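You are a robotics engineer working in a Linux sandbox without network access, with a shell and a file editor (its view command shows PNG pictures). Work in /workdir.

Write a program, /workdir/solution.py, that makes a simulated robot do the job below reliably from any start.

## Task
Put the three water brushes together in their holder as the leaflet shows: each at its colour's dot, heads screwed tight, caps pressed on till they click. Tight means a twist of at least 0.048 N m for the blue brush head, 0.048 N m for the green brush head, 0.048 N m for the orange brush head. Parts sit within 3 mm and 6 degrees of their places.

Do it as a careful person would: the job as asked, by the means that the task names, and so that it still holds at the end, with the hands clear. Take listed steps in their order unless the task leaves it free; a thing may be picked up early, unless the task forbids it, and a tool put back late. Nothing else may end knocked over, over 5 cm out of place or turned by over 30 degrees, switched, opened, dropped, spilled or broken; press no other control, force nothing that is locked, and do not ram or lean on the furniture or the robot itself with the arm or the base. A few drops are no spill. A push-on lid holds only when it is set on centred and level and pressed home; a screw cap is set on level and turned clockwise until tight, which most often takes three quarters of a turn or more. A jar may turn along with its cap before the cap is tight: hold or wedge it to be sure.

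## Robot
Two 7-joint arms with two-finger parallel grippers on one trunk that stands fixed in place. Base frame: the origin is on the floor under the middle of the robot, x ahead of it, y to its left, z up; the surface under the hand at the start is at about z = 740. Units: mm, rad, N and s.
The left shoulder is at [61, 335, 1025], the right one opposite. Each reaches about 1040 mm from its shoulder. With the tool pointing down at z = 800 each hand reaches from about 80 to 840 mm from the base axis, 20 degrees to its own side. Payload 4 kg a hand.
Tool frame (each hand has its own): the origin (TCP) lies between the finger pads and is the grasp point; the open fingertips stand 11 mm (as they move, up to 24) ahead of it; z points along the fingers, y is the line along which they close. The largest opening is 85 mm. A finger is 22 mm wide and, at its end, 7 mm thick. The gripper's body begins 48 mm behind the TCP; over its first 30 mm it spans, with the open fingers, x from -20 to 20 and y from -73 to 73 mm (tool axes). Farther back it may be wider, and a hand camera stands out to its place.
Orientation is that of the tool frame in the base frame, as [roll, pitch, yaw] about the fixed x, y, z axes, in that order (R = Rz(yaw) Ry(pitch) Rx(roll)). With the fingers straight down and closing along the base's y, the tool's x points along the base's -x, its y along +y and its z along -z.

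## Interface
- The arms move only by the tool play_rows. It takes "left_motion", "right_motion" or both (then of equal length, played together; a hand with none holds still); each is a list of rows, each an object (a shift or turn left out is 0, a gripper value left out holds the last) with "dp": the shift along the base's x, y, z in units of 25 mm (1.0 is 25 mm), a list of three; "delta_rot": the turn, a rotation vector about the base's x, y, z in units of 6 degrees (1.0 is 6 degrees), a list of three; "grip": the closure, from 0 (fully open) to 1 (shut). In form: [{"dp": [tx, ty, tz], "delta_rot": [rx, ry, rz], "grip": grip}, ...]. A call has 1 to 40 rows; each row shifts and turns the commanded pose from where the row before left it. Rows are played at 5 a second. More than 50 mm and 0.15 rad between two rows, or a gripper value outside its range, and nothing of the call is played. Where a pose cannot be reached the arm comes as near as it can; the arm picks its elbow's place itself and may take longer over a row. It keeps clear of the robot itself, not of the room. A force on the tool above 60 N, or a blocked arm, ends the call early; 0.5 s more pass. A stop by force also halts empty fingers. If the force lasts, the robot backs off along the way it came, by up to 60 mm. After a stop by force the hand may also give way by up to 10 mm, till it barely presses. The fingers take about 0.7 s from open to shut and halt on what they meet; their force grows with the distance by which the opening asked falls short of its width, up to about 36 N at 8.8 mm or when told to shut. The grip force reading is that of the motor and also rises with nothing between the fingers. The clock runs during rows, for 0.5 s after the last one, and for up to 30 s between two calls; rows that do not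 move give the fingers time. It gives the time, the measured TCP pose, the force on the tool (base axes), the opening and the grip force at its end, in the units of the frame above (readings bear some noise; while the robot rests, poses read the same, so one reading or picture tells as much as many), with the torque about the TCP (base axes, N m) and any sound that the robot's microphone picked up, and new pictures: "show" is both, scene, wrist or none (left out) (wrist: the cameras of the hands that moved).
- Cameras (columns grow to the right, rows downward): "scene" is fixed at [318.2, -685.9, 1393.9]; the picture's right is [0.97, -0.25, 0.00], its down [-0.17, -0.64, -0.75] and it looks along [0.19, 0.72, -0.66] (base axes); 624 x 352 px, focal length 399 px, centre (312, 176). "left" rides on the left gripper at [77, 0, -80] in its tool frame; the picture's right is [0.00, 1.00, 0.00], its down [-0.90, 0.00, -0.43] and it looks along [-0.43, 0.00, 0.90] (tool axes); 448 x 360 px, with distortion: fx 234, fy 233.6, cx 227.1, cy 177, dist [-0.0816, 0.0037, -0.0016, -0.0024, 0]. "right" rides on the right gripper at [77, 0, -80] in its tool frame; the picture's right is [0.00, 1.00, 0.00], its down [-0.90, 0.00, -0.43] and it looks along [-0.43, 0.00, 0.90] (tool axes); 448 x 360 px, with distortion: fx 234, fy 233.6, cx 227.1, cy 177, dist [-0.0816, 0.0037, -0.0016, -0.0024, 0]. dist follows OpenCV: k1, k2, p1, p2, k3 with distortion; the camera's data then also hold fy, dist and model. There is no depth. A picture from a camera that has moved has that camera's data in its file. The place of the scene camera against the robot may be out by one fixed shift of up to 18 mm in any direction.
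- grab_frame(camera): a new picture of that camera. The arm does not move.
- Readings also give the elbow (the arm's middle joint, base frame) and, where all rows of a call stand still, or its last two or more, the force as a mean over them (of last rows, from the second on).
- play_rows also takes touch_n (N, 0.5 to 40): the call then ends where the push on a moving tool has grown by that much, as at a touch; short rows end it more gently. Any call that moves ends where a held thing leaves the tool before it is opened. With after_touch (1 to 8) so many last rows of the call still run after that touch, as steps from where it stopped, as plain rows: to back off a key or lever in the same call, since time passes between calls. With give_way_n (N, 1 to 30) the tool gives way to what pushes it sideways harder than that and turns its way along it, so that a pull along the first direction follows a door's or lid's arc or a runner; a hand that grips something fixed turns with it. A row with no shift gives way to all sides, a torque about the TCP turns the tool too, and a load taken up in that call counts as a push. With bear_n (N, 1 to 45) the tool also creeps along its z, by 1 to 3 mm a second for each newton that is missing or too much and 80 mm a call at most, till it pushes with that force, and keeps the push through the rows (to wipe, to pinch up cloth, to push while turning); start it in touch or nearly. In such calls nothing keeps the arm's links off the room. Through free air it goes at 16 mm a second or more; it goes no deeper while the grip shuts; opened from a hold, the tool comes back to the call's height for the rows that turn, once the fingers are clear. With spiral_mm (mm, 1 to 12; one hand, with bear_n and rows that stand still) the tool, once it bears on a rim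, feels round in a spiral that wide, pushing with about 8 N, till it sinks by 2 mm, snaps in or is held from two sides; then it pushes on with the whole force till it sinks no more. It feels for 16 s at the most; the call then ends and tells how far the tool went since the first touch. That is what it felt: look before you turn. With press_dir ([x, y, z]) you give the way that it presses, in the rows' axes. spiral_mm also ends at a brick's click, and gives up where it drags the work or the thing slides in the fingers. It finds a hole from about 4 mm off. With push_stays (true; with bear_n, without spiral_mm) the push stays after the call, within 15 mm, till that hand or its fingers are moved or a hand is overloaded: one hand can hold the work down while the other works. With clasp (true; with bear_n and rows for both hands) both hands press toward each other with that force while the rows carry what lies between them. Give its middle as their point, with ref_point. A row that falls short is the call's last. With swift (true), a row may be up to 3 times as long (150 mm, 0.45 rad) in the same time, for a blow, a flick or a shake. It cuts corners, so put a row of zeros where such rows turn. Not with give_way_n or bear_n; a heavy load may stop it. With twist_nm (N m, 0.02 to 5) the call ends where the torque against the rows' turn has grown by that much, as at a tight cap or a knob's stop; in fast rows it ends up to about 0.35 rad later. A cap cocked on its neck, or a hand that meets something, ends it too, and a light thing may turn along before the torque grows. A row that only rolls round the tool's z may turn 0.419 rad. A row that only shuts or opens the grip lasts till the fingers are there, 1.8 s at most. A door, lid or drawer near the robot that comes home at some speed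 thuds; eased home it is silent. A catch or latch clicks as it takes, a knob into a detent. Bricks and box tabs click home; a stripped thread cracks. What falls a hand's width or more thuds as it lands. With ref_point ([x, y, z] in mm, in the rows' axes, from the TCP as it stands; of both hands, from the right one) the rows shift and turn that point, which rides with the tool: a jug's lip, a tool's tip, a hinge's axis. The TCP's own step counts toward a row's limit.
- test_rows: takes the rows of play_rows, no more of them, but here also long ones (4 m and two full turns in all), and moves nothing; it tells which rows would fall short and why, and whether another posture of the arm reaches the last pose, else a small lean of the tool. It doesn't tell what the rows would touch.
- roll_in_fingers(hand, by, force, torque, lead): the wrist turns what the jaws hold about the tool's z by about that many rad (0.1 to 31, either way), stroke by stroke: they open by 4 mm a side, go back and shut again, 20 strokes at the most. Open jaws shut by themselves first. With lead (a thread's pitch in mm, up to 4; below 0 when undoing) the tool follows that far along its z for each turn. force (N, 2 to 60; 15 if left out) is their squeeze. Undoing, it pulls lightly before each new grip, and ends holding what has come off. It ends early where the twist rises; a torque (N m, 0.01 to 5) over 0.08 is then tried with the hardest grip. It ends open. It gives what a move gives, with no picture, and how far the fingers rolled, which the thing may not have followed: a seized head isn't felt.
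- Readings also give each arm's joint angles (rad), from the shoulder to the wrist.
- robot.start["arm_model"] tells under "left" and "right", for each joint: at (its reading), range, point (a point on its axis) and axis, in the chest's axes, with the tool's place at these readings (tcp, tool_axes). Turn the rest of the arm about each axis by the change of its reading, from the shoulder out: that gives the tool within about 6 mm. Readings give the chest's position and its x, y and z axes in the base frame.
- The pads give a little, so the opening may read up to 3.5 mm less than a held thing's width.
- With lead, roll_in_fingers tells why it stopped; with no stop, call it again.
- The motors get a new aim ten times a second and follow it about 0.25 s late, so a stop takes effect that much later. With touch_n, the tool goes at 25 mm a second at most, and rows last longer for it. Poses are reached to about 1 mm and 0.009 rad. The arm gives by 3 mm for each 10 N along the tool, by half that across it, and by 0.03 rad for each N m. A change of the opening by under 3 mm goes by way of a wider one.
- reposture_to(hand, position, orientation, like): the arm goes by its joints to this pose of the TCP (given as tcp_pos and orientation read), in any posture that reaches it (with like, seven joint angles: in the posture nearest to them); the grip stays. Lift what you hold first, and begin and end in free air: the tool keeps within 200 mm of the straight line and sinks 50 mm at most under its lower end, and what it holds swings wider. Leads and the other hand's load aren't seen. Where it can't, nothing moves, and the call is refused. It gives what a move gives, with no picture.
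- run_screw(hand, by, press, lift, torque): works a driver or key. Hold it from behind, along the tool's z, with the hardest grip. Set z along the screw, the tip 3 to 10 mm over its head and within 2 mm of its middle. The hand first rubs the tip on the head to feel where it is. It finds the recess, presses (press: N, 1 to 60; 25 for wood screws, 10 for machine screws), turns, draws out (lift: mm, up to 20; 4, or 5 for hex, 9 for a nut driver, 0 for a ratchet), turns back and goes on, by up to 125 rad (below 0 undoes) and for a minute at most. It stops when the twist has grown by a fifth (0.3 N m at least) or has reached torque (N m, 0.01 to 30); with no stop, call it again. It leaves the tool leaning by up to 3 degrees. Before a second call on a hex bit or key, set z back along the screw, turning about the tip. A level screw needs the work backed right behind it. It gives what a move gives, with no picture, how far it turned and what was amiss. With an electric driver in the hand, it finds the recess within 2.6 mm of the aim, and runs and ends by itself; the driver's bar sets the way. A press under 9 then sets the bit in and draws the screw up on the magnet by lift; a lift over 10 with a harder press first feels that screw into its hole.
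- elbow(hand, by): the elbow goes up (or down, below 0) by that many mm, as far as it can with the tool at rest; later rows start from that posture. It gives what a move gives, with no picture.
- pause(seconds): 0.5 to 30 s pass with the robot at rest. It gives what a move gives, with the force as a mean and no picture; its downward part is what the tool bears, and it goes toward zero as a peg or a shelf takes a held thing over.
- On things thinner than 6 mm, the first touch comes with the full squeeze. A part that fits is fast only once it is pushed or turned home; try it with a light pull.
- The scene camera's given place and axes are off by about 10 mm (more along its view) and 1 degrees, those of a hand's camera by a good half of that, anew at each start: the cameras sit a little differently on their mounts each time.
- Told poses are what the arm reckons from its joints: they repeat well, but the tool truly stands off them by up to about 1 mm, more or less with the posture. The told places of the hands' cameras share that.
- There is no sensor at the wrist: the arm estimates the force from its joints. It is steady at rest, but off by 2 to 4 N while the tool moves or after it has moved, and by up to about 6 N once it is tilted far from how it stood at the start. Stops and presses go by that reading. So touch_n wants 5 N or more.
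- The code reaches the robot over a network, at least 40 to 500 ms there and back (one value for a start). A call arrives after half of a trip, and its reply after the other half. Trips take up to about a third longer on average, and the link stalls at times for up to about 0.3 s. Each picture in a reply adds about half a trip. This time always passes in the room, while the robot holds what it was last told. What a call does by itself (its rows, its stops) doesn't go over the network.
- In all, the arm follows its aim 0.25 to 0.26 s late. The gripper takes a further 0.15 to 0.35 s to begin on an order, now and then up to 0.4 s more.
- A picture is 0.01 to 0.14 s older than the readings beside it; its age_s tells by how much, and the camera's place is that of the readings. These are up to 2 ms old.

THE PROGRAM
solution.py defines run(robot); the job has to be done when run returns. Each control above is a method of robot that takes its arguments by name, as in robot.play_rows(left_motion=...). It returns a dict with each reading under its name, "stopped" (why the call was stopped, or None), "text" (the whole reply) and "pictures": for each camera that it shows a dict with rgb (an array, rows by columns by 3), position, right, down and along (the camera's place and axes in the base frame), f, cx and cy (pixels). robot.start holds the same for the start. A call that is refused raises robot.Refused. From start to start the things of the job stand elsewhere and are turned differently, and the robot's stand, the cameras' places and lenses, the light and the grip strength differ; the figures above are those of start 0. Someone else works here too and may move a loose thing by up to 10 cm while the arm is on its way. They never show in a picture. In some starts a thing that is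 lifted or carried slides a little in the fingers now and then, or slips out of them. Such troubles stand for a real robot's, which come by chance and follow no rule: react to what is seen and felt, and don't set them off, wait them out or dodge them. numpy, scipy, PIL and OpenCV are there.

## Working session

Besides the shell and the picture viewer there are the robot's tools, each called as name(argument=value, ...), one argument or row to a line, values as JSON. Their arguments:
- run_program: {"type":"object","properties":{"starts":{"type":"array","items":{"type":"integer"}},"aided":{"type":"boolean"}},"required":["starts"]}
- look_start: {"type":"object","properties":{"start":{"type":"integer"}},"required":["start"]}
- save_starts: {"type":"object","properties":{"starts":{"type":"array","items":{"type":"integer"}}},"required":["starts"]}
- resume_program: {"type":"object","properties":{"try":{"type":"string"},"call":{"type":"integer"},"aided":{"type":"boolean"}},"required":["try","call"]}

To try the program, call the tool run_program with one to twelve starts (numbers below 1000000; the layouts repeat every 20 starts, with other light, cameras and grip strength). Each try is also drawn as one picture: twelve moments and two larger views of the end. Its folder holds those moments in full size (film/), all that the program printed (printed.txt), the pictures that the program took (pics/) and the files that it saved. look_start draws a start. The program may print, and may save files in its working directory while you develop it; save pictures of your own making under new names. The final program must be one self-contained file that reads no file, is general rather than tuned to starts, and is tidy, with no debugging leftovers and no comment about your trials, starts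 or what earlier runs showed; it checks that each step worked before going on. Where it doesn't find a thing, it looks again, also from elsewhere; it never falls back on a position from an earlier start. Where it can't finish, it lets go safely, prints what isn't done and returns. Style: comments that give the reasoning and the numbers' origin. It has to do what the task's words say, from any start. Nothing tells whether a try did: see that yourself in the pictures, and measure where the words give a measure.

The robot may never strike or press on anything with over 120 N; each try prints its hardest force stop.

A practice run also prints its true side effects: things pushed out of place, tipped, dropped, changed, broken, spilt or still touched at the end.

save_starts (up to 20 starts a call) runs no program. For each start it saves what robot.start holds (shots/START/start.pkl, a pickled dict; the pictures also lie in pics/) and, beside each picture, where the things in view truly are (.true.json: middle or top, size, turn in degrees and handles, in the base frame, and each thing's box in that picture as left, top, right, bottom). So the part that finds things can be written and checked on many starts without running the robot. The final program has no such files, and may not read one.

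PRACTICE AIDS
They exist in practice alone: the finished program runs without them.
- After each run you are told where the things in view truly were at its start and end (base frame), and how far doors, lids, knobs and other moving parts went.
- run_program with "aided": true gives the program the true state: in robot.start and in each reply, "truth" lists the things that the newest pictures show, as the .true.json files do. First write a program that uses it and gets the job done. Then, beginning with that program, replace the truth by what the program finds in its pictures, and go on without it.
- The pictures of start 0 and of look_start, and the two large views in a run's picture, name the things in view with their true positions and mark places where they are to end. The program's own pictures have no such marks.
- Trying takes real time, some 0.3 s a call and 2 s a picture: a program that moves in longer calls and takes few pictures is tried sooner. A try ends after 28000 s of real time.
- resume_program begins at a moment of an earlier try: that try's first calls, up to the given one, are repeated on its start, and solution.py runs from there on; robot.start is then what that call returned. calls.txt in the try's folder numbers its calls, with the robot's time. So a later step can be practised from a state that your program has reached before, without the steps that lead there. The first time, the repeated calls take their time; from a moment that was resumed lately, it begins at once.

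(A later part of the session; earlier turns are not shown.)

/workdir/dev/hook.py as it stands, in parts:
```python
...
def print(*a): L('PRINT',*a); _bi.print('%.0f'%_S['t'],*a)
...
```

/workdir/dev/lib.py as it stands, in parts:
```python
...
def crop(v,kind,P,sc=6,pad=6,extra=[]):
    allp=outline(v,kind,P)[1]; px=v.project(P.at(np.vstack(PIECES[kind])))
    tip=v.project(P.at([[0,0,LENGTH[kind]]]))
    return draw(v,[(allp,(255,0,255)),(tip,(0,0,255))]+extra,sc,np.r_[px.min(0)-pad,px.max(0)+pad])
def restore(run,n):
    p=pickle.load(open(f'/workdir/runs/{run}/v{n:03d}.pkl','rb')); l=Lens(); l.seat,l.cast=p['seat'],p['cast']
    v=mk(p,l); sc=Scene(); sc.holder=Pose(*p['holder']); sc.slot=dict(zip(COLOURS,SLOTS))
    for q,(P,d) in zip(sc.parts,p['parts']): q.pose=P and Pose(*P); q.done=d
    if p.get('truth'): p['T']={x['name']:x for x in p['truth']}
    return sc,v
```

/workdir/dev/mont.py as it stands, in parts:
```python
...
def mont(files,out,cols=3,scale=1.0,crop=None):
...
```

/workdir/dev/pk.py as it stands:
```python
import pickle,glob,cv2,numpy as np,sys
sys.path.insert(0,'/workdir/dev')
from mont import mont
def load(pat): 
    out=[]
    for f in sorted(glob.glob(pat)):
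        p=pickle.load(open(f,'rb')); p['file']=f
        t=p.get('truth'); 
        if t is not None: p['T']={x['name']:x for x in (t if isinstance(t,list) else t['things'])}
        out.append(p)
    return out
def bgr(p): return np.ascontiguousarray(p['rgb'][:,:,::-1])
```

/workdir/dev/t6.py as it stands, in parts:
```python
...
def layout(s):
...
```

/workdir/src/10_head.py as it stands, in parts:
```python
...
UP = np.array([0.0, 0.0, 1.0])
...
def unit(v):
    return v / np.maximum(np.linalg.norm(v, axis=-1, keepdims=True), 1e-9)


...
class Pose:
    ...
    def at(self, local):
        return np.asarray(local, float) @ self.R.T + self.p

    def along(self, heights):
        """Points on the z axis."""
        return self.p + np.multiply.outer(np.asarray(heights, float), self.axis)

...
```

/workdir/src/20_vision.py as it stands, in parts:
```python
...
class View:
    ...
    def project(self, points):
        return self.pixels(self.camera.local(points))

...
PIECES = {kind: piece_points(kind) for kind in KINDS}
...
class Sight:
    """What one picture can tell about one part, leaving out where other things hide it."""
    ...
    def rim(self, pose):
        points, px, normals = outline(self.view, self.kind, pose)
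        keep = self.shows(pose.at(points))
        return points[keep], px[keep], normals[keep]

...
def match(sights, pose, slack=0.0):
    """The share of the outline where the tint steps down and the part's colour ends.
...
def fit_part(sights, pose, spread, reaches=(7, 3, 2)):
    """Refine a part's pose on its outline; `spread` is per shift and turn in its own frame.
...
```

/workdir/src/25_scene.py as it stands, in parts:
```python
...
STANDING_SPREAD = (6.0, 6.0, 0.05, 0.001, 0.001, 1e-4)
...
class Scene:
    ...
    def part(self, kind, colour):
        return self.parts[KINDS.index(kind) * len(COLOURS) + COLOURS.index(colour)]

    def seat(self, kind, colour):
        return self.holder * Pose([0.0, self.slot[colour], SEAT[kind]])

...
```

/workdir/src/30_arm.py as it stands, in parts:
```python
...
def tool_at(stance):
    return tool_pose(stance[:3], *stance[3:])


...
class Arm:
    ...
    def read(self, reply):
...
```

View /tmp/m.png

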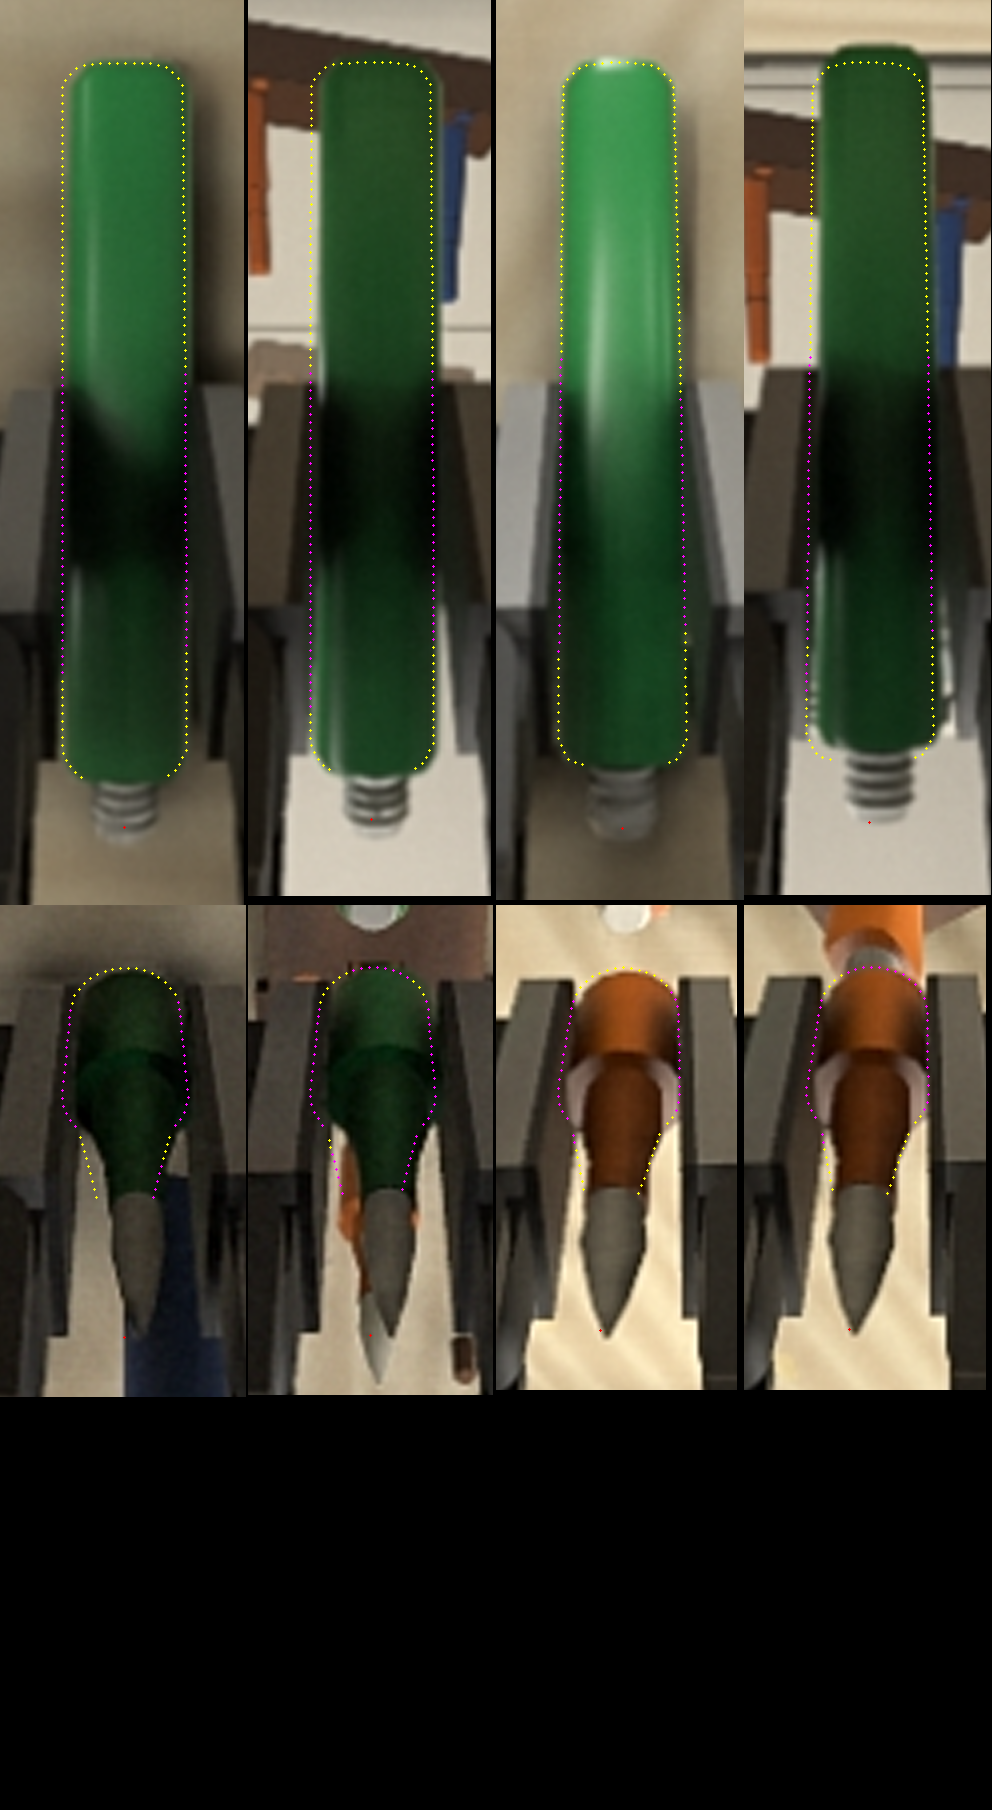

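```bash
cd /workdir; f(){ sed 's/ j \[.*el \[[^]]*\]//; s/  */ /g' | cut -c1-200; }; awk '$1>=216 && $1<=232' runs/010_start13/log.txt | f; echo; awk '$1>=231 && $1<=240' runs/010_start15/log.txt | f;  echo; awk '$1>=265 && $1<=281' runs/010_start15/log.txt | f; grep -h -E "FELT.*(head|cap)" runs/010_start*/log.txt | awk '$8<12 || ($4=="cap" && $8<30)' | awk '{print $3,$4,$8,$9}' | sort -k2,2 | tr '\n' ';'
```

```text
 216.4 . r [486.1 -90.4 923.4 240.7 0.2] w 14.7 F [-1.3, 0.2, 0.3]
 216.4 LOOK 33 load orange head ([486.4, -89.9, 920.4], 0, 0.3) true ([486.0, -90.0, 921.0], -49.0, 0, 895.0)
 216.4 FOOT -0.79
 216.4 SEAT orange head [486.1 -87.9 855.5] nominal [486. -89.9 855.5] true ([484.0, -89.0, 815.0], -89.0, 0, 766.0)
 217.9 . r [485.8 -88.8 923.8 240.3 -0. ] w 14.7 F [-0.6, -0.4, 0.4]
 219.0 . r [485.7 -88.9 922.4 240.8 -0. ] w 14.7 F [-0.4, -0.1, 1.6]
 220.1 . r [485.6 -88.9 923.3 240.8 -0.2] w 14.7 F [-1.2, 0.1, 1.2]
 221.2 . r [485.8 -87.7 923.5 240.3 -0. ] w 14.7 F [-2.0, 0.3, 0.0]
 222.4 . r [485.8 -88.6 923.5 240.8 -0. ] w 14.7 F [-2.4, 1.0, 0.2]
 222.4 feel right [ 485.8 -88.4 898.5 -119.3 0. ] {'pace': 5.0}
 224.3 . r [485.7 -89.1 898.6 240.8 -0.2] w 14.7 F [-2.3, 0.5, 1.9]
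 224.3 FELT orange head foot over seat 14.1 
 225.4 . r [486.1 -87.9 899. 240.5 0.3] w 14.7 F [-1.9, 0.8, 1.1]
 226.5 . r [485.9 -88.7 898.2 240.4 0.3] w 14.7 F [-1.9, 0.6, 1.1]
 226.5 feel right [ 485.8 -88.4 886.8 -119.3 0. ] 
 228.1 . r [486.9 -87.4 893.2 240.4 -0.1] w 14.7 F [-1.0, -0.2, 2.2] stopped in row 5 (right hand): the force on the tool changed by as much as was asked; the commanded pose now lies on the row's line
 229.6 . r [486.6 -87.8 893.2 240.9 0. ] w 14.7 F [-0.8, -1.4, 2.1] stopped in row 4 (right hand): the force on the tool changed by as much as was asked; the commanded pose now lies on the row's line,
 229.6 FELT orange head foot over seat 8.7 
 230.8 . r [486.5 -88. 900.9 240.9 0. ] w 14.7 F [-1.0, -0.9, 0.1]
 230.8 LOOK 34 load orange head ([486.8, -87.5, 897.9], 0, 0.0) true ([487.0, -88.0, 899.0], -49.0, 0, 873.0)
 230.8 FOOT None
 230.8 PRINT Trying again: the orange head has slid in the fingers.
 230.8 put_down right [stand,lay] 

 231.5 . r [ 585.3 -141.3 923.2 257.9 -0.1] w 14.8 F [-0.3, -1.8, 0.6]
 231.5 LOOK 36 load orange head ([585.3, -141.2, 920.7], 0, 0.3) true ([586.0, -140.0, 921.0], 147.0, 0, 895.0)
 231.5 FOOT -0.47
 231.5 SEAT orange head [ 585. -138.9 856.2] nominal [ 585. -140.7 856.2] true ([585.0, -140.0, 815.0], -90.0, 0, 766.0)
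 232.8 . r [ 585.5 -139.5 923.7 257.9 0.1] w 14.8 F [-0.2, 1.0, 0.0]
 233.9 . r [ 584.9 -138.9 923.3 257.9 -0.1] w 14.8 F [0.3, 0.1, 2.6]
 233.9 feel right [ 585. -139. 898.7 -102.3 0. ] {'pace': 5.0}
 235.7 . r [ 584.9 -138.8 898.7 257.4 0. ] w 14.8 F [1.5, 0.4, -1.4]
 235.7 FELT orange head foot over seat 14.0 
 235.7 feel right [ 585. -139. 887. -102.3 0. ] 
 237.2 . r [ 585.6 -138.1 893.7 257.8 -0.1] w 14.8 F [0.7, 0.7, 2.6] stopped in row 5 (right hand): the force on the tool changed by as much as was asked; the commanded pose now lies on the row's line
 238.6 . r [ 585.9 -138.5 893.7 257.8 -0.1] w 14.8 F [0.1, 0.1, 5.0] stopped in row 3 (right hand): the force on the tool changed by as much as was asked; the commanded pose now lies on the row's line
 238.6 FELT orange head foot over seat 9.0 
 239.6 . r [ 585.4 -138.5 901.7 257.8 0.1] w 14.8 F [0.4, 1.5, 1.3]
 239.6 LOOK 37 load orange head ([585.4, -138.4, 899.2], 0, 0.2) true ([586.0, -137.0, 899.0], 147.0, 0, 873.0)
 239.6 FOOT None
 239.6 PRINT Trying again: the orange head has slid in the fingers.
 239.6 put_down right [stand,lay] 

 265.1 . r [ 584.5 -140.7 924.9 227.7 0. ] w 14.8 F [-2.4, 1.1, 2.3]
 265.1 LOOK 41 load orange head ([584.4, -140.8, 921.7], 0, 0.1) true ([585.0, -140.0, 921.0], 102.0, 0, 895.0)
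 265.1 FOOT -0.59
 265.1 SEAT orange head [ 585.8 -139.3 856.2] nominal [ 585. -140.7 856.2] true ([585.0, -140.0, 815.0], -90.0, 0, 766.0)
 266.4 . r [ 585.4 -139.6 925.1 227.7 0. ] w 14.8 F [-2.7, -1.6, 0.7]
 267.4 . r [ 585.4 -139.7 925.2 227.7 0. ] w 14.8 F [-2.7, -1.4, 1.0]
 268.5 . r [ 585.6 -138.9 924.2 227.7 -0.4] w 14.8 F [-2.0, 0.0, 3.8]
 269.5 . r [ 585.9 -139.1 925.2 228.2 -0. ] w 14.8 F [-0.3, -0.5, 1.3]
 269.5 feel right [ 585.9 -139.2 899.4 -132.3 -0.1] {'pace': 5.0}
 271.6 . r [ 586.3 -139.2 898.9 227.7 0. ] w 14.8 F [0.2, -0.2, -0.2]
 271.6 FELT orange head foot over seat 13.5 
 272.6 . r [ 586.3 -139.1 899.1 227.7 0. ] w 14.8 F [-0.2, -0.6, -0.1]
 273.7 . r [ 585.4 -138.9 899.3 227.7 -0.5] w 14.8 F [0.6, 0.0, 1.3]
 274.7 . r [ 585.9 -139.7 898.6 227.7 0. ] w 14.8 F [-0.8, 0.4, 2.5]
 275.8 . r [ 585.9 -139.6 898.8 227.7 0. ] w 14.8 F [-1.1, 0.1, 2.5]
 276.8 . r [ 585.6 -138.4 898.8 227.7 -0.4] w 14.8 F [-1.9, 1.1, 1.0]
 276.8 feel right [ 585.9 -139.2 887.7 -132.3 -0.1] 
 278.5 . r [ 586.8 -139.5 894.5 227.7 0.1] w 14.8 F [-0.3, -0.5, 1.1] stopped in row 5 (right hand): the force on the tool changed by as much as was asked; the commanded pose now lies on the row's lin
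 279.9 . r [ 587.3 -139. 894.5 227.6 0.3] w 14.8 F [1.4, 0.6, 0.8] stopped in row 4 (right hand): the force on the tool changed by as much as was asked; the commanded pose now lies on the row's line, 
 279.9 FELT orange head foot over seat 9.1 
 280.9 . r [ 586.9 -138.9 902. 227.6 0.3] w 14.8 F [-1.7, -1.3, -1.1]
 280.9 LOOK 42 load orange head ([586.9, -138.9, 898.8], 0, 0.5) true ([588.0, -139.0, 899.0], 102.0, 0, 872.0)
 280.9 FOOT None
 280.9 PRINT Trying again: the orange head has slid in the fingers.
 280.9 put_down right [stand,lay] 
blue cap -115.9 ;blue cap 1.1 ;blue cap 1.2 ;blue cap 1.4 ;green cap -116.6 ;green cap 1.2 ;green cap 1.3 ;green cap 1.6 ;orange cap 1.0 ;orange cap 1.1 ;orange cap 1.2 ;orange cap 1.2 ;blue head 5.7 ;blue head 5.7 ;blue head 5.8 ;green head -98.3 ;green head 5.8 ;green head 5.9 ;green head 5.9 ;orange head -97.9 ;orange head -98.0 ;orange head -98.0 ;orange head -98.2 ;orange head 6.0 ;orange head 6.0 ;orange head 6.0 ;orange head 6.0 ;orange head 8.7 ;orange head 9.0 ;orange head 9.0 ;orange head 9.1 ;
```

```bash
cd /workdir; grep -E "SEAT|CAL" runs/010_start*/log.txt | grep -v "SEAT.*barrel" | sed 's/runs.010_start//; s/.log.txt//; s/  */ /g' | cut -c1-150; cat > dev/t7.py <<'EOF'
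exec(open('/workdir/dev/lib.py').read())
ims=[]
for run,n,k,c in [('010_start13',33,'barrel','orange'),('010_start15',36,'barrel','orange'),('010_start15',41,'barrel','orange'),('010_start0',58,'barrel','green'),('010_start0',63,'barrel','blue'),('010_start0',69,'head','orange'),('010_start0',73,'head','green'),('010_start0',77,'head','blue')]:
    sc,v=restore(run,n); part=sc.part(k,c); s=Sight(sc,v,part)
    P=fit_part([s],sc.seat(k,c),STANDING_SPREAD)
    top=v.project(P.at(PIECES[k][-1]))
    im=crop(v,k,P,6,12,[(s.rim(P)[1],(0,255,255)),(top,(255,0,0))]); ims.append(im)
mont(ims,'/tmp/m.png',4)
EOF
python3 dev/t7.py
```

```text
0: 20.8 CAL left [-2. -4.5 6.2 0.2 0.2 0.1] [534.9 -29.1 791. ] -0.12 [535.0, -30.0, 775.0]
0: 49.1 CAL right [-0.3 4.7 4.4 0. -0.4 0.2] [535.6 -29.4 791.8] 0.13 [535.0, -30.0, 775.0]
0: 326.4 SEAT orange head [534.9 -88.6 855.8] nominal [535.7 -89.4 855.8] true ([534.0, -89.0, 815.0], -90.0, 0, 766.0)
0: 490.3 SEAT green head [535. -29.4 855.8] nominal [535.6 -29.4 855.8] true ([535.0, -29.0, 815.0], -91.0, 0, 766.0)
0: 623.0 SEAT blue head [535.6 31.4 855.8] nominal [535.4 30.6 855.8] true ([535.0, 31.0, 815.0], -90.0, 0, 766.0)
0: 761.9 SEAT orange cap [535. -89.7 873.8] nominal [535.7 -89.4 873.8] true ([534.0, -90.0, 815.0], -90.0, 0, 766.0)
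0: 798.4 SEAT green cap [535.2 -30.1 873.8] nominal [535.6 -29.4 873.8] true ([535.0, -30.0, 815.0], -90.0, 0, 766.0)
0: 835.9 SEAT blue cap [534.5 30.9 873.8] nominal [535.4 30.6 873.8] true ([534.0, 30.0, 815.0], -90.0, 0, 766.0)
10: 20.0 CAL left [ 2.8 0.4 5.2 -0.4 0.1 0.2] [436.4 120.7 790.6] 0.03 [435.0, 120.0, 775.0]
10: 45.5 CAL right [-0.1 -5.4 0.9 -0.4 0.3 -0.4] [435.1 119.8 791.8] 0.07 [435.0, 120.0, 775.0]
10: 653.4 SEAT orange head [436.8 60.8 854.6] nominal [436.4 60.7 854.6] true ([435.0, 60.0, 815.0], -90.0, 0, 766.0)
10: 790.8 SEAT orange cap [436.6 60.3 872.6] nominal [436.4 60.7 872.6] true ([435.0, 60.0, 815.0], -90.0, 0, 766.0)
13: 21.0 CAL left [ 2.7 -4.1 -0.7 0.5 0.1 0.1] [484.2 -30.1 791.1] -0.22 [485.0, -30.0, 775.0]
13: 49.7 CAL right [6.7 2.9 0.6 0.1 0.8 0.3] [486. -29.9 791.5] 0.03 [485.0, -30.0, 775.0]
13: 216.4 SEAT orange head [486.1 -87.9 855.5] nominal [486. -89.9 855.5] true ([484.0, -89.0, 815.0], -89.0, 0, 766.0)
13: 259.1 SEAT orange head [485. -89.3 855.5] nominal [486. -89.9 855.5] true ([484.0, -89.0, 815.0], -89.0, 0, 766.0)
13: 392.9 SEAT green head [485.1 -29.5 855.5] nominal [486. -29.9 855.5] true ([485.0, -29.0, 815.0], -90.0, 0, 766.0)
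13: 534.6 SEAT blue head [486.6 29.7 855.5] nominal [485.9 30.1 855.5] true ([485.0, 30.0, 815.0], -90.0, 0, 766.0)
13: 668.5 SEAT orange cap [485.6 -89.1 873.5] nominal [486. -89.9 873.5] true ([485.0, -89.0, 815.0], -90.0, 0, 766.0)
13: 764.1 SEAT green cap [483.2 -25.9 873.5] nominal [486. -29.9 873.5] true ([485.0, -29.0, 815.0], -90.0, 0, 766.0)
13: 806.8 SEAT blue cap [483.1 34.5 873.5] nominal [485.9 30.1 873.5] true ([485.0, 31.0, 815.0], -90.0, 0, 766.0)
15: 20.0 CAL left [ 1.5 -0.6 -3.3 -0.2 -0.1 -0.1] [585.7 -80.2 791.3] -0.24 [585.0, -80.0, 775.0]
15: 47.1 CAL right [-2.9 -1. -3.3 0.1 0. 0.1] [584.5 -80.7 792.2] 0.49 [585.0, -80.0, 775.0]
15: 231.5 SEAT orange head [ 585. -138.9 856.2] nominal [ 585. -140.7 856.2] true ([585.0, -140.0, 815.0], -90.0, 0, 766.0)
15: 265.1 SEAT orange head [ 585.8 -139.3 856.2] nominal [ 585. -140.7 856.2] true ([585.0, -140.0, 815.0], -90.0, 0, 766.0)
15: 307.7 SEAT orange head [ 586. -139.1 856.2] nominal [ 585. -140.7 856.2] true ([585.0, -140.0, 815.0], -90.0, 0, 766.0)
15: 351.4 SEAT orange head [ 585.4 -139.6 856.2] nominal [ 585. -140.7 856.2] true ([585.0, -140.0, 815.0], -90.0, 0, 766.0)
15: 483.2 SEAT green head [584.4 -80.5 856.2] nominal [584.5 -80.7 856.2] true ([585.0, -80.0, 815.0], -91.0, 0, 766.0)
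15: 624.5 SEAT blue head [585.2 -21.5 856.2] nominal [584. -20.7 856.2] true ([585.0, -21.0, 815.0], -90.0, 0, 766.0)
15: 753.3 SEAT orange cap [ 583.7 -141. 874.2] nominal [ 585. -140.7 874.2] true ([584.0, -140.0, 815.0], -91.0, 0, 766.0)
15: 795.9 SEAT green cap [584.9 -80.7 874.2] nominal [584.5 -80.7 874.2] true ([585.0, -80.0, 815.0], -90.0, 0, 766.0)
15: 872.0 SEAT blue cap [585.5 -21.3 874.2] nominal [584. -20.7 874.2] true ([586.0, -20.0, 815.0], -90.0, 0, 766.0)
```

View /tmp/m.png

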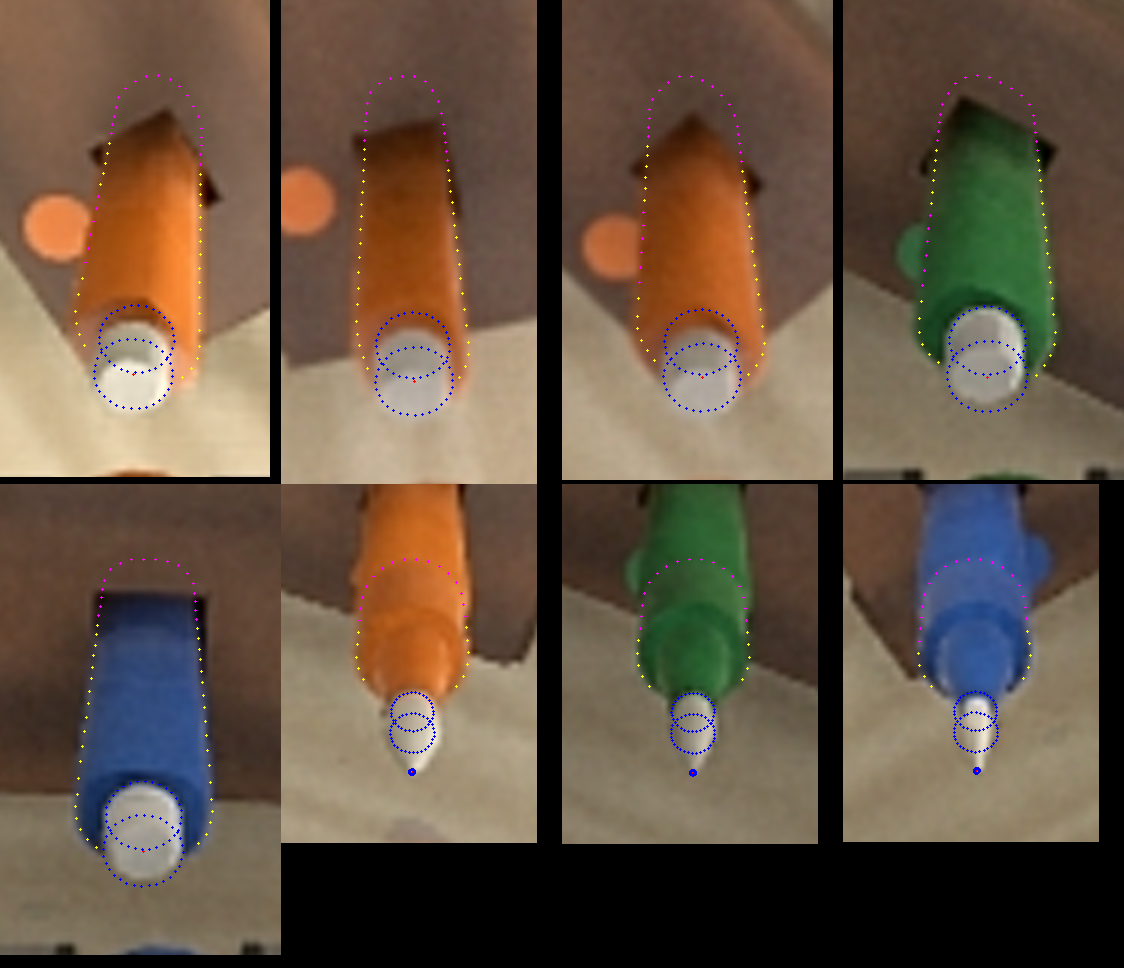

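```bash
cd /workdir; cat > dev/t8.py <<'EOF'
exec(open('/workdir/dev/t6.py').read().split("if __name__")[0])
import re
def rows(run):
    for l in open(f'/workdir/runs/{run}/log.txt'):
        m=re.match(r'\s*([\d.]+)\s+\. ([lr]) \[(.*?)\] w .* j (\[.*?\]) el (\[.*?\])(.*)',l)
        if m: yield float(m[1]),m[2],np.array(m[3].split(),float),np.array(eval(m[4])),np.array(eval(m[5])),m[6]
def swing(arm,st,el):
    span=tool_at(st).along(-arm.hand)-arm.shoulder; line=unit(span); up=unit(UP-line*line[2]); e=el-arm.shoulder
    return np.degrees(np.arctan2(e@(arm.side*np.cross(up,line)),e@up))
if __name__=='__main__':
  for run in sys.argv[1:]:
    s=int(run.split('start')[1]); j=layout(s%20); hy=j.scene.holder.p[1]; last=None
    print(run,'holder',j.scene.holder.p)
    R=[r for r in rows(run) if r[1]=='l']
    sw=[swing(j.arms[0],r[2],r[4]) for r in R]
    print(' left swing pct',np.percentile(sw,[0,10,50,90,100]),'right',np.percentile([swing(j.arms[1],r[2],r[4]) for r in rows(run) if r[1]=='r'],[0,10,50,90,100]))
    n=0
    for r,w in zip(R,sw):
        if r[4][1]-hy>440 and (last is None or np.abs(r[2]-last).max()>60) and n<14:
            print('  ',r[0],r[2],'j',r[3],'el',r[4],'rel',int(r[4][1]-hy),'sw',int(w),r[5][:40]); last=r[2]; n+=1
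EOF
python3 dev/t8.py 010_start0 010_start10 010_start13 010_start15; grep -m2 -h "test_rows" runs/010_start10/calls.txt | cut -c1-300
```

```text
010_start0 holder [535. -30. 792.]
 left swing pct [-14.  -9.  20.  52.  53.] right [-32.  -2.   5.  13.  54.]
   109.9 [526. 280. 849.   0.  30.] j [-14  63 -45  62  28  97 153] el [ 421  424 1219] rel 454 sw 40 
   116.2 [526. 281. 785.   0.  30.] j [-14  68 -43  64  31  91 153] el [ 436  427 1187] rel 457 sw 40 
   162.1 [435.  69. 815.  60.  40.] j [-20  62 -54  98   8  46  96] el [ 403  464 1229] rel 494 sw 45 
010_start10 holder [435. 120. 792.]
 left swing pct [-32.   6.  42.  47.  57.] right [-8. -7.  0. 19. 36.]
   131.5 [506. 305. 812.  90.  50.] j [-52  64 -46  96  -8  50 116] el [ 283  633 1214] rel 513 sw 41 
   444.4 [426. 321. 815.  90.  40.] j [-65  63 -62 112  20  43  90] el [ 210  669 1224] rel 549 sw 51 
   535.2 [345. 287. 812.  90.  50.] j [-63  55 -41 125 -17  36 134] el [ 208  637 1272] rel 517 sw 33  hardest press of base, trunk or arm so 
   565.0 [426. 327. 813.  90.  50.] j [-65  64 -53 108   2  47 112] el [ 212  674 1214] rel 554 sw 46  hardest press of base, trunk or arm so 
   597.0 [346. 287. 813.  90.  50.] j [-66  57 -47 125  -9  35 125] el [ 195  655 1256] rel 535 sw 38  hardest press of base, trunk or arm so 
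010_start13 holder [485. -30. 792.]
 left swing pct [-30. -13.   1.  28.  30.] right [-38.  -4.   7.  31.  41.]
010_start15 holder [585. -80. 792.]
 left swing pct [-56. -47.  -3.  22.  23.] right [-32.  -3.   5.  16.  18.]
   96.8 [530. 102. 787.  60.  50.] j [ -4  64 -12  73 -35  73 136] el [ 437  361 1210] rel 441 sw 11 
1 0.4 s test_rows
3 2.9 s test_rows
```

```bash
cd /workdir; cat > /tmp/t.py <<'EOF'
exec(open('/workdir/dev/t8.py').read().split("if __name__=='__main__':\n  for run")[0])
for run,t1 in (('010_start0',165),('010_start10',135),('010_start15',190)):
    s=int(run.split('start')[1]); j=layout(s%20); hy=j.scene.holder.p[1]; last=None; print(run)
    for r in rows(run):
        if r[1]=='l' and r[0]<t1 and (last is None or np.abs(r[2]-last).max()>70):
            print('  ',r[0],r[2],'j',r[3],'rel',int(r[4][1]-hy),'sw',int(swing(j.arms[0],r[2],r[4]))); last=r[2]
a=j.arms[0]; print(a.upper,a.fore,a.hand,a.shoulder, j.robot.start['arm_model']['left']['range'])
EOF
python3 /tmp/t.py; grep -h -E "leant|blocked|hardest" runs/010_start10/log.txt | head -3 | cut -c1-420
```

```text
010_start0
   0.0 [ 448.  104. 1070.    0.   -0.] j [ 13  21 -26  78   9  83 142] rel 333 sw 12
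   5.9 [512. -27. 875.  -9. -30.] j [ 43  34  -7 103  52  29  97] rel 202 sw 4
   13.0 [543. -17. 879.  71.   0.] j [ 29  48 -14  66  11  67  67] rel 215 sw 11
   16.8 [524. -25. 907. 161.  -0.] j [ 41  44   7  67  -5  70 -15] rel 173 sw -4
   20.8 [544. -15. 888. 251. -20.] j [ 35  45  19  74 -36  66 -77] rel 193 sw -12
   23.9 [505. 242. 926. 272. -12.] j [ 23  27  29  99 -29  61 -74] rel 289 sw -13
   25.8 [430. 181. 926. 255. -12.] j [ 32  21  27 108 -25  57 -68] rel 282 sw -10
   30.6 [ 381.  441. 1052.  253.    0.] j [ 16   5  38 101  -3  75 -50] rel 355 sw -4
   71.5 [527. 141. 850. 360.  30.] j [ 14  59  -8  54  -3  95 161] rel 278 sw 7
   75.2 [527. 141. 789.  -0.  30.] j [ 14  64  -8  56  -2  89 162] rel 277 sw 8
   87.8 [513. -89. 882.  -0. -60.] j [ 75  47  14 105  91  43  33] rel 62 sw -9
   109.9 [526. 280. 849.   0.  30.] j [-14  63 -45  62  28  97 153] rel 454 sw 40
   125.2 [513. -29. 882.  -0. -60.] j [ 58  44  -7 115 105  56  25] rel 118 sw 5
   131.8 [416. -15. 816. 120.  30.] j [ 21  36 -21 124  -4  -5  28] rel 276 sw 13
   156.1 [513. -29. 887.  -0. -50.] j [ 39  42 -30 111  98  59  43] rel 189 sw 20
   162.1 [435.  69. 815.  60.  40.] j [-20  62 -54  98   8  46  96] rel 494 sw 45
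010_start10
   0.0 [ 481.  355. 1019.    0.   -0.] j [-44  29 -63  90  27  77 158] rel 355 sw 32
   6.0 [412. 124. 870. -11. -30.] j [ 14  22 -33 136  95  27  60] rel 177 sw 14
   12.8 [445. 134. 874.  69.  -0.] j [  3  33 -35 103  24  52  62] rel 203 sw 20
   16.3 [426. 124. 904. 158.   0.] j [ 20  25 -13 104   7  52 -14] rel 155 sw 6
   20.0 [445. 135. 884. 249. -20.] j [ 14  29   2 104 -26  53 -64] rel 166 sw 0
   22.9 [403. 391. 926. 278. -12.] j [ -6  16  18 114 -20  56 -62] rel 228 sw -5
   28.3 [ 380.  501. 1051.  236.   -0.] j [-13   8  18  97  -3  76 -24] rel 229 sw -3
   63.2 [432. 289. 849. 360.  40.] j [  24   56   39   79  -24   96 -161] rel 73 sw -30
   82.0 [422. 129. 940. 468. -23.] j [ 31  34 -12  85  18  82  24] rel 94 sw 8
   86.4 [417.  61. 886. 360. -50.] j [ 50  32 -21 133  99  56  23] rel 43 sw 12
   87.6 [416.  60. 887.   0. -50.] j [ 50  32 -21 134 100  56  22] rel 43 sw 12
   107.0 [437. 430. 848.  -0.  50.] j [-27  68 -42  64  32 111 165] rel 391 sw 39
   125.2 [ 457.  120.  892. -180.  -40.] j [ 20  55   1  60 -13 103 -17] rel 99 sw 0
   131.5 [506. 305. 812.  90.  50.] j [-52  64 -46  96  -8  50 116] rel 513 sw 41
010_start15
   0.0 [ 454.   69. 1061.    0.    0.] j [ 23  24 -17  75   7  83 141] rel 351 sw 8
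   5.3 [559. -80. 864.  -6. -30.] j [ 49  43   0  88  38  33 108] rel 200 sw 0
   9.2 [592. -68. 867.  74.   0.] j [36 58 -2 44  1 77 68] rel 204 sw 3
   13.0 [571. -78. 898. 164.  -0.] j [ 44  55  16  46 -14  80 -16] rel 173 sw -12
   17.0 [591. -66. 876. 254. -20.] j [ 36  54  22  57 -40  72 -85] rel 210 sw -17
   23.5 [556. 190. 926. 274. -12.] j [ 30  35  35  88 -34  66 -79] rel 295 sw -20
   25.3 [480. 131. 927. 260. -12.] j [ 39  28  31  97 -30  61 -75] rel 288 sw -15
   29.3 [ 380.  390. 1051.  251.   -0.] j [ 29   3  43 103  -2  75 -57] rel 404 sw -3
   72.3 [577.  90. 849. 360.  30.] j [ 18  73  -6  23  -6 112 158] rel 289 sw 9
   73.6 [578.  90. 851.   0.  30.] j [ 19  72  -6  24  -5 112 157] rel 288 sw 8
   105.6 [ 566. -140.  891.   -0.  -40.] j [66 47 17 80 36 36 97] rel 129 sw -11
   126.2 [576. 229. 850.   0.  30.] j [  5  65 -11  42   3 103 168] rel 383 sw 12
   143.7 [564. -81. 883.  -0. -60.] j [ 94  62  59 103  52   7  59] rel 36 sw -48
   162.8 [577. 159. 849.  -0.  30.] j [  9  69 -22  36  10 106 158] rel 356 sw 22
   186.2 [563. -21. 882.  -0. -60.] j [ 69  45  19 112 108  37  20] rel 130 sw -12
420.8094224230251 314.44708616872254 309.50006462034867 [  62.  335. 1025.] [[-3.05433, 3.05433], [-2.19911, 2.19911], [-3.05433, 3.05433], [0.03491, 2.53073], [-3.05433, 3.05433], [-2.04204, 2.04204], [-3.05433, 3.05433]]
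 453.1    . l [425.7 319.2 850.4  89.4  46.5] w 30.0 F [0.6, -0.7, 1.4] j [-69, 65, -66, 109, 15, 50, 95] el [188, 686, 1209] the left upper arm leant on something, up to 137 N hardest press of base, trunk or arm so far: 136 N stops so far: 1 stopped in row 6 (left hand): the arm was blocked (upper arm on something outside); the commanded pose is now the measured one
 455.5    . l [427.4 326.2 849.2  89.5  49.1] w 30.0 F [-0.4, 1.0, 0.9] j [-69, 65, -63, 108, 10, 51, 102] el [187, 686, 1211] the left upper arm leant on something, up to 82 N hardest press of base, trunk or arm so far: 136 N stops so far: 1
 456.7    . l [427.5 327.3 848.6  89.9  49.2] w 30.0 F [-0.4, 0.0, 0.8] j [-69, 65, -62, 107, 9, 51, 102] el [187, 686, 1210] the left upper arm leant on something, up to 46 N hardest press of base, trunk or arm so far: 136 N stops so far: 1
```

```bash
cd /workdir; f(){ sed 's/ j \[.*el \[[^]]*\]//; s/  */ /g' | cut -c1-250; }; awk '$1>=769 && $1<=786' runs/010_start0/log.txt | f; echo; awk '$1>=466 && $1<=477' runs/010_start0/log.txt | f; echo;  awk '$1>=738 && $1<=750' runs/010_start0/log.txt | f; grep -h "SEARCH.*orange cap" runs/010_start0/log.txt | f; grep -h -B6 "blue head is not" runs/010_start15/log.txt | f
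```

```text
 769.2 . r [ 535.3 -88.6 945. -160.1 -0.3] w 13.7 F [-1.6, -1.2, 0.4]
 770.2 . r [ 534.9 -89.6 944.1 -160.1 0. ] w 13.7 F [-2.6, -1.1, 0.1]
 771.4 . r [ 535.3 -89.6 944.5 -160.1 0. ] w 13.7 F [-1.9, -1.0, -0.3]
 771.4 feel right [ 535.4 -89.5 901.8 -160.1 -0.2] 
 775.3 . r [ 536.6 -89.1 906.5 -160. -0.2] w 13.7 F [0.0, -2.0, 1.4] stopped in row 16 (right hand): the force on the tool changed by as much as was asked; the commanded pose now lies on the row's line, as far along as 
 776.8 . r [ 536.8 -88.9 906.5 -160.1 0.1] w 13.7 F [-0.2, -1.8, 1.4] stopped in row 3 (right hand): the force on the tool changed by as much as was asked; the commanded pose now lies on the row's line, as far along as t
 776.8 FELT orange cap foot over seat 1.2 
 779.0 . r [ 538. -87.9 905.1 -160. 0.3] w 13.7 F [-1.8, -3.5, 18.4] heard: snap
 781.1 . r [ 537.3 -88.5 905.5 -160. -0.3] w 29.6 F [-0.6, -1.3, -0.7]
 782.5 . r [ 537.2 -88.6 941.8 -160.1 -0.1] w 29.6 F [0.0, -0.3, -0.7]
 782.5 PRINT Trying again: the right arm did not get where it was sent.
 782.5 advance green cap 
 782.5 take Plan(0.62 right [ 537.3 -346. 789.8 195. 0. ] 30.0 mount [ 535.6 -29.4 905.8 -156. 0. ]) green cap 

 466.4 . r [ 605.4 -29.3 818.2 -509.9 0.5] w 14.8 F [-1.2, -1.2, -1.3]
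 466.4 feel right [605.3 -29.4 782.3 210. 0.3] 
 469.8 . r [ 606.4 -29.1 787. -510. 0.1] w 14.8 F [-1.2, 0.0, -1.1] stopped in row 13 (right hand): the force on the tool changed by as much as was asked; the commanded pose now lies on the row's line, as far along as 
 471.0 . r [ 606.5 -29. 787. -509.9 0.7] w 14.8 F [-1.3, -1.5, 5.1]
 471.0 FELT green head foot over seat -98.3 
 472.6 . r [ 606.2 -29. 786.9 -509.9 0.7] w 30.4 F [-0.1, -1.8, -1.1]
 472.6 advance green head 
 472.6 take Plan(0.60 right [605.8 -29.1 786.8 210. 0. ] 30.0 mount [ 535.6 -29.4 884.8 -150.6 0. ]) green head 
 474.9 . r [ 604.8 -29.3 847.4 -509.9 -0.2] w 30.4 F [-2.1, -0.7, -0.9]
 474.9 PRINT Trying again: the right arm did not get where it was sent.
 474.9 advance green head 
 474.9 take Plan(0.60 right [605.8 -29.1 786.8 210. 0. ] 30.0 mount [ 535.6 -29.4 884.8 -150.6 0. ]) green head 
 476.5 . r [ 606.3 -29.3 851.6 -509.9 -0.2] w 30.4 F [-1.0, -0.2, -0.2]
 476.5 LOOK 55
 476.5 CONF green head ([607.9, -28.6, 783.8], 0, 0.0) ([608.0, -29.0, 784.0], -165.0, 0, 758.0) m 0.86 r 0.52

 739.0 . r [ 533.4 30.4 913.8 -141.9 -0.5] w 30.0 F [-1.5, -1.0, -1.0]
 739.0 LOOK 64
 739.0 advance orange cap 
 739.0 take Plan(0.61 right [ 641. -193.6 789.8 225. 0. ] 30.0 mount [ 535.7 -89.4 905.8 -140.1 0. ]) orange cap 
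 743.5 . r [ 640.9 -193.2 853.9 -135.1 -0.1] w 30.0 F [-1.8, -2.3, -0.9]
 743.5 LOOK 65
 743.5 CONF orange cap ([642.8, -191.4, 778.8], 0, 0.0) ([642.0, -192.0, 779.0], 71.0, 0, 758.0) m 0.91 r 0.53
 743.5 PRINT Trying again: the way to the orange cap has changed.
 743.5 advance orange cap 
 743.5 take Plan(0.63 right [ 642.8 -191.4 789.8 210. 0. ] 30.0 mount [ 535.7 -89.4 905.8 -140.1 -0. ]) orange cap 
 745.6 . r [ 642.8 -191.7 855.7 -149.8 0.2] w 30.0 F [-0.9, -0.9, 1.1]
 745.6 LOOK 66
 745.6 CONF orange cap ([642.7, -191.4, 778.8], 0, 0.0) ([642.0, -192.0, 779.0], 71.0, 0, 758.0) m 0.91 r 0.41
 747.0 . r [ 642.8 -191.9 855.6 -149.7 0.2] w 30.0 F [-0.7, -1.0, 1.1]
 748.0 . r [ 643.2 -190.9 854.5 -150.2 0.2] w 30.0 F [-1.3, -1.4, 0.2]
 749.2 . r [ 642.8 -191.5 855.4 -150.2 -0.3] w 30.0 F [-0.5, -1.7, 0.0]
 749.2 feel right [ 642.7 -191.4 793.8 -150. 0. ] {'pace': 5.0}
 54.1 SEARCH orange cap [v6,v7,v13,v14] (array([ 641. , -193.6, 778.8]), 0, '0.86') ([642.0, -192.0, 779.0], 71.0, 0, 758.0)
 833.0 LOOK 73 load blue cap ([688.1, -362.6, 779.2], 0, 0.1) true ([688.0, -362.0, 779.0], -61.0, 0, 758.0)
 833.0 FOOT -0.26
 833.0 mount right 
 837.9 . r [583.3 -20.4 969.3 640.9 0. ] w 13.5 F [-0.3, 0.0, 0.2]
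 837.9 LOOK 74 load blue cap ([583.2, -20.1, 958.7], 0, 0.2) true ([583.0, -19.0, 959.0], -65.0, 0, 938.0)
 837.9 FOOT -0.16
 837.9 PRINT Trying again: the blue head is not where it was put.
```

```bash
cd /workdir; f(){ sed 's/ j \[.*el \[[^]]*\]//; s/  */ /g' | cut -c1-330; }; grep -h -A5 " screw" runs/010_start0/log.txt | f | head -12; grep -h "rolled" runs/010_start*/log.txt | grep -o "fingers rolled[^a-z]*" | tr '\n' ' '; grep -h "FELT.*barrel" runs/010_start*/log.txt | awk '$8<25 && $8>-5{print $8}' | tr '\n' ' '; grep -n "roll_in" runs/010_start0/calls.txt | head -3 | cut -c1-300
```

```text
 337.4 screw right 
 399.2 . r [ 533.9 -88.6 888.9 -354.7 -0.6] w 22.2 F [-2.4, -1.4, -1.3] fingers rolled: 15.533 strokes: 6
 400.6 . r [ 533.9 -88.6 888.8 -354.7 -0.6] w 14.8 F [-2.3, -1.7, -1.4]
 437.3 . r [ 533.3 -88.9 888. -524.3 0.5] w 22.2 F [-1.9, -0.6, -0.8] fingers rolled: 3.927 strokes: 4 stopped: the twist at the wrist rose to the torque asked for
 438.5 . r [ 533.3 -88.9 888. -524.3 0.5] w 14.8 F [-2.0, -0.8, -0.7]
 439.8 . r [ 533.4 -89.4 888. -511.2 0.7] w 14.8 F [-0.5, -0.9, 0.2]
--
 496.3 screw right 
 557.7 . r [ 534.7 -28.5 889.2 -340.3 0.2] w 22.6 F [-1.3, -2.0, 0.0] fingers rolled: 15.882 strokes: 6
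 558.9 . r [ 534.8 -28.5 889.3 -340.3 0.2] w 14.8 F [-0.9, -1.6, 0.1]
 593.6 . r [ 534.4 -27.6 889.4 -188. -0.2] w 22.2 F [-1.1, -1.3, -0.8] fingers rolled: 3.386 strokes: 4 stopped: the twist at the wrist rose to the torque asked for
 594.8 . r [ 534.4 -27.6 889.5 -188. -0.2] w 14.8 F [-0.9, -1.3, -0.6]
fingers rolled: 15.533  fingers rolled: 3.927  fingers rolled: 15.882  fingers rolled: 3.386  fingers rolled: 15.184  fingers rolled: 3.944  fingers rolled: 15.184  fingers rolled: 4.381  fingers rolled: 15.708  fingers rolled: 3.491  fingers rolled: 15.533  fingers rolled: 3.944  fingers rolled: 15.533  fingers rolled: 3.944  fingers rolled: 16.406  fingers rolled: 2.635  fingers rolled: 15.184  fingers rolled: 3.944  fingers rolled: 15.01  fingers rolled: 4.398  0.9 -1.7 -1.6 -1.4 -1.7 1.7 0.7 2.4 -1.6 -1.2 -1.5 -1.7 -1.7 -1.0 -1.4 -1.4 -1.5 -1.2 -1.5 -1.5 -2.0 -1.8 -1.6 -1.3 -1.3 0.8 0.5 0.7 -1.6 2.6 1.4 1.5 248:248 399.2 s roll_in_fingers
250:250 437.3 s roll_in_fingers
300:300 557.7 s roll_in_fingers
```

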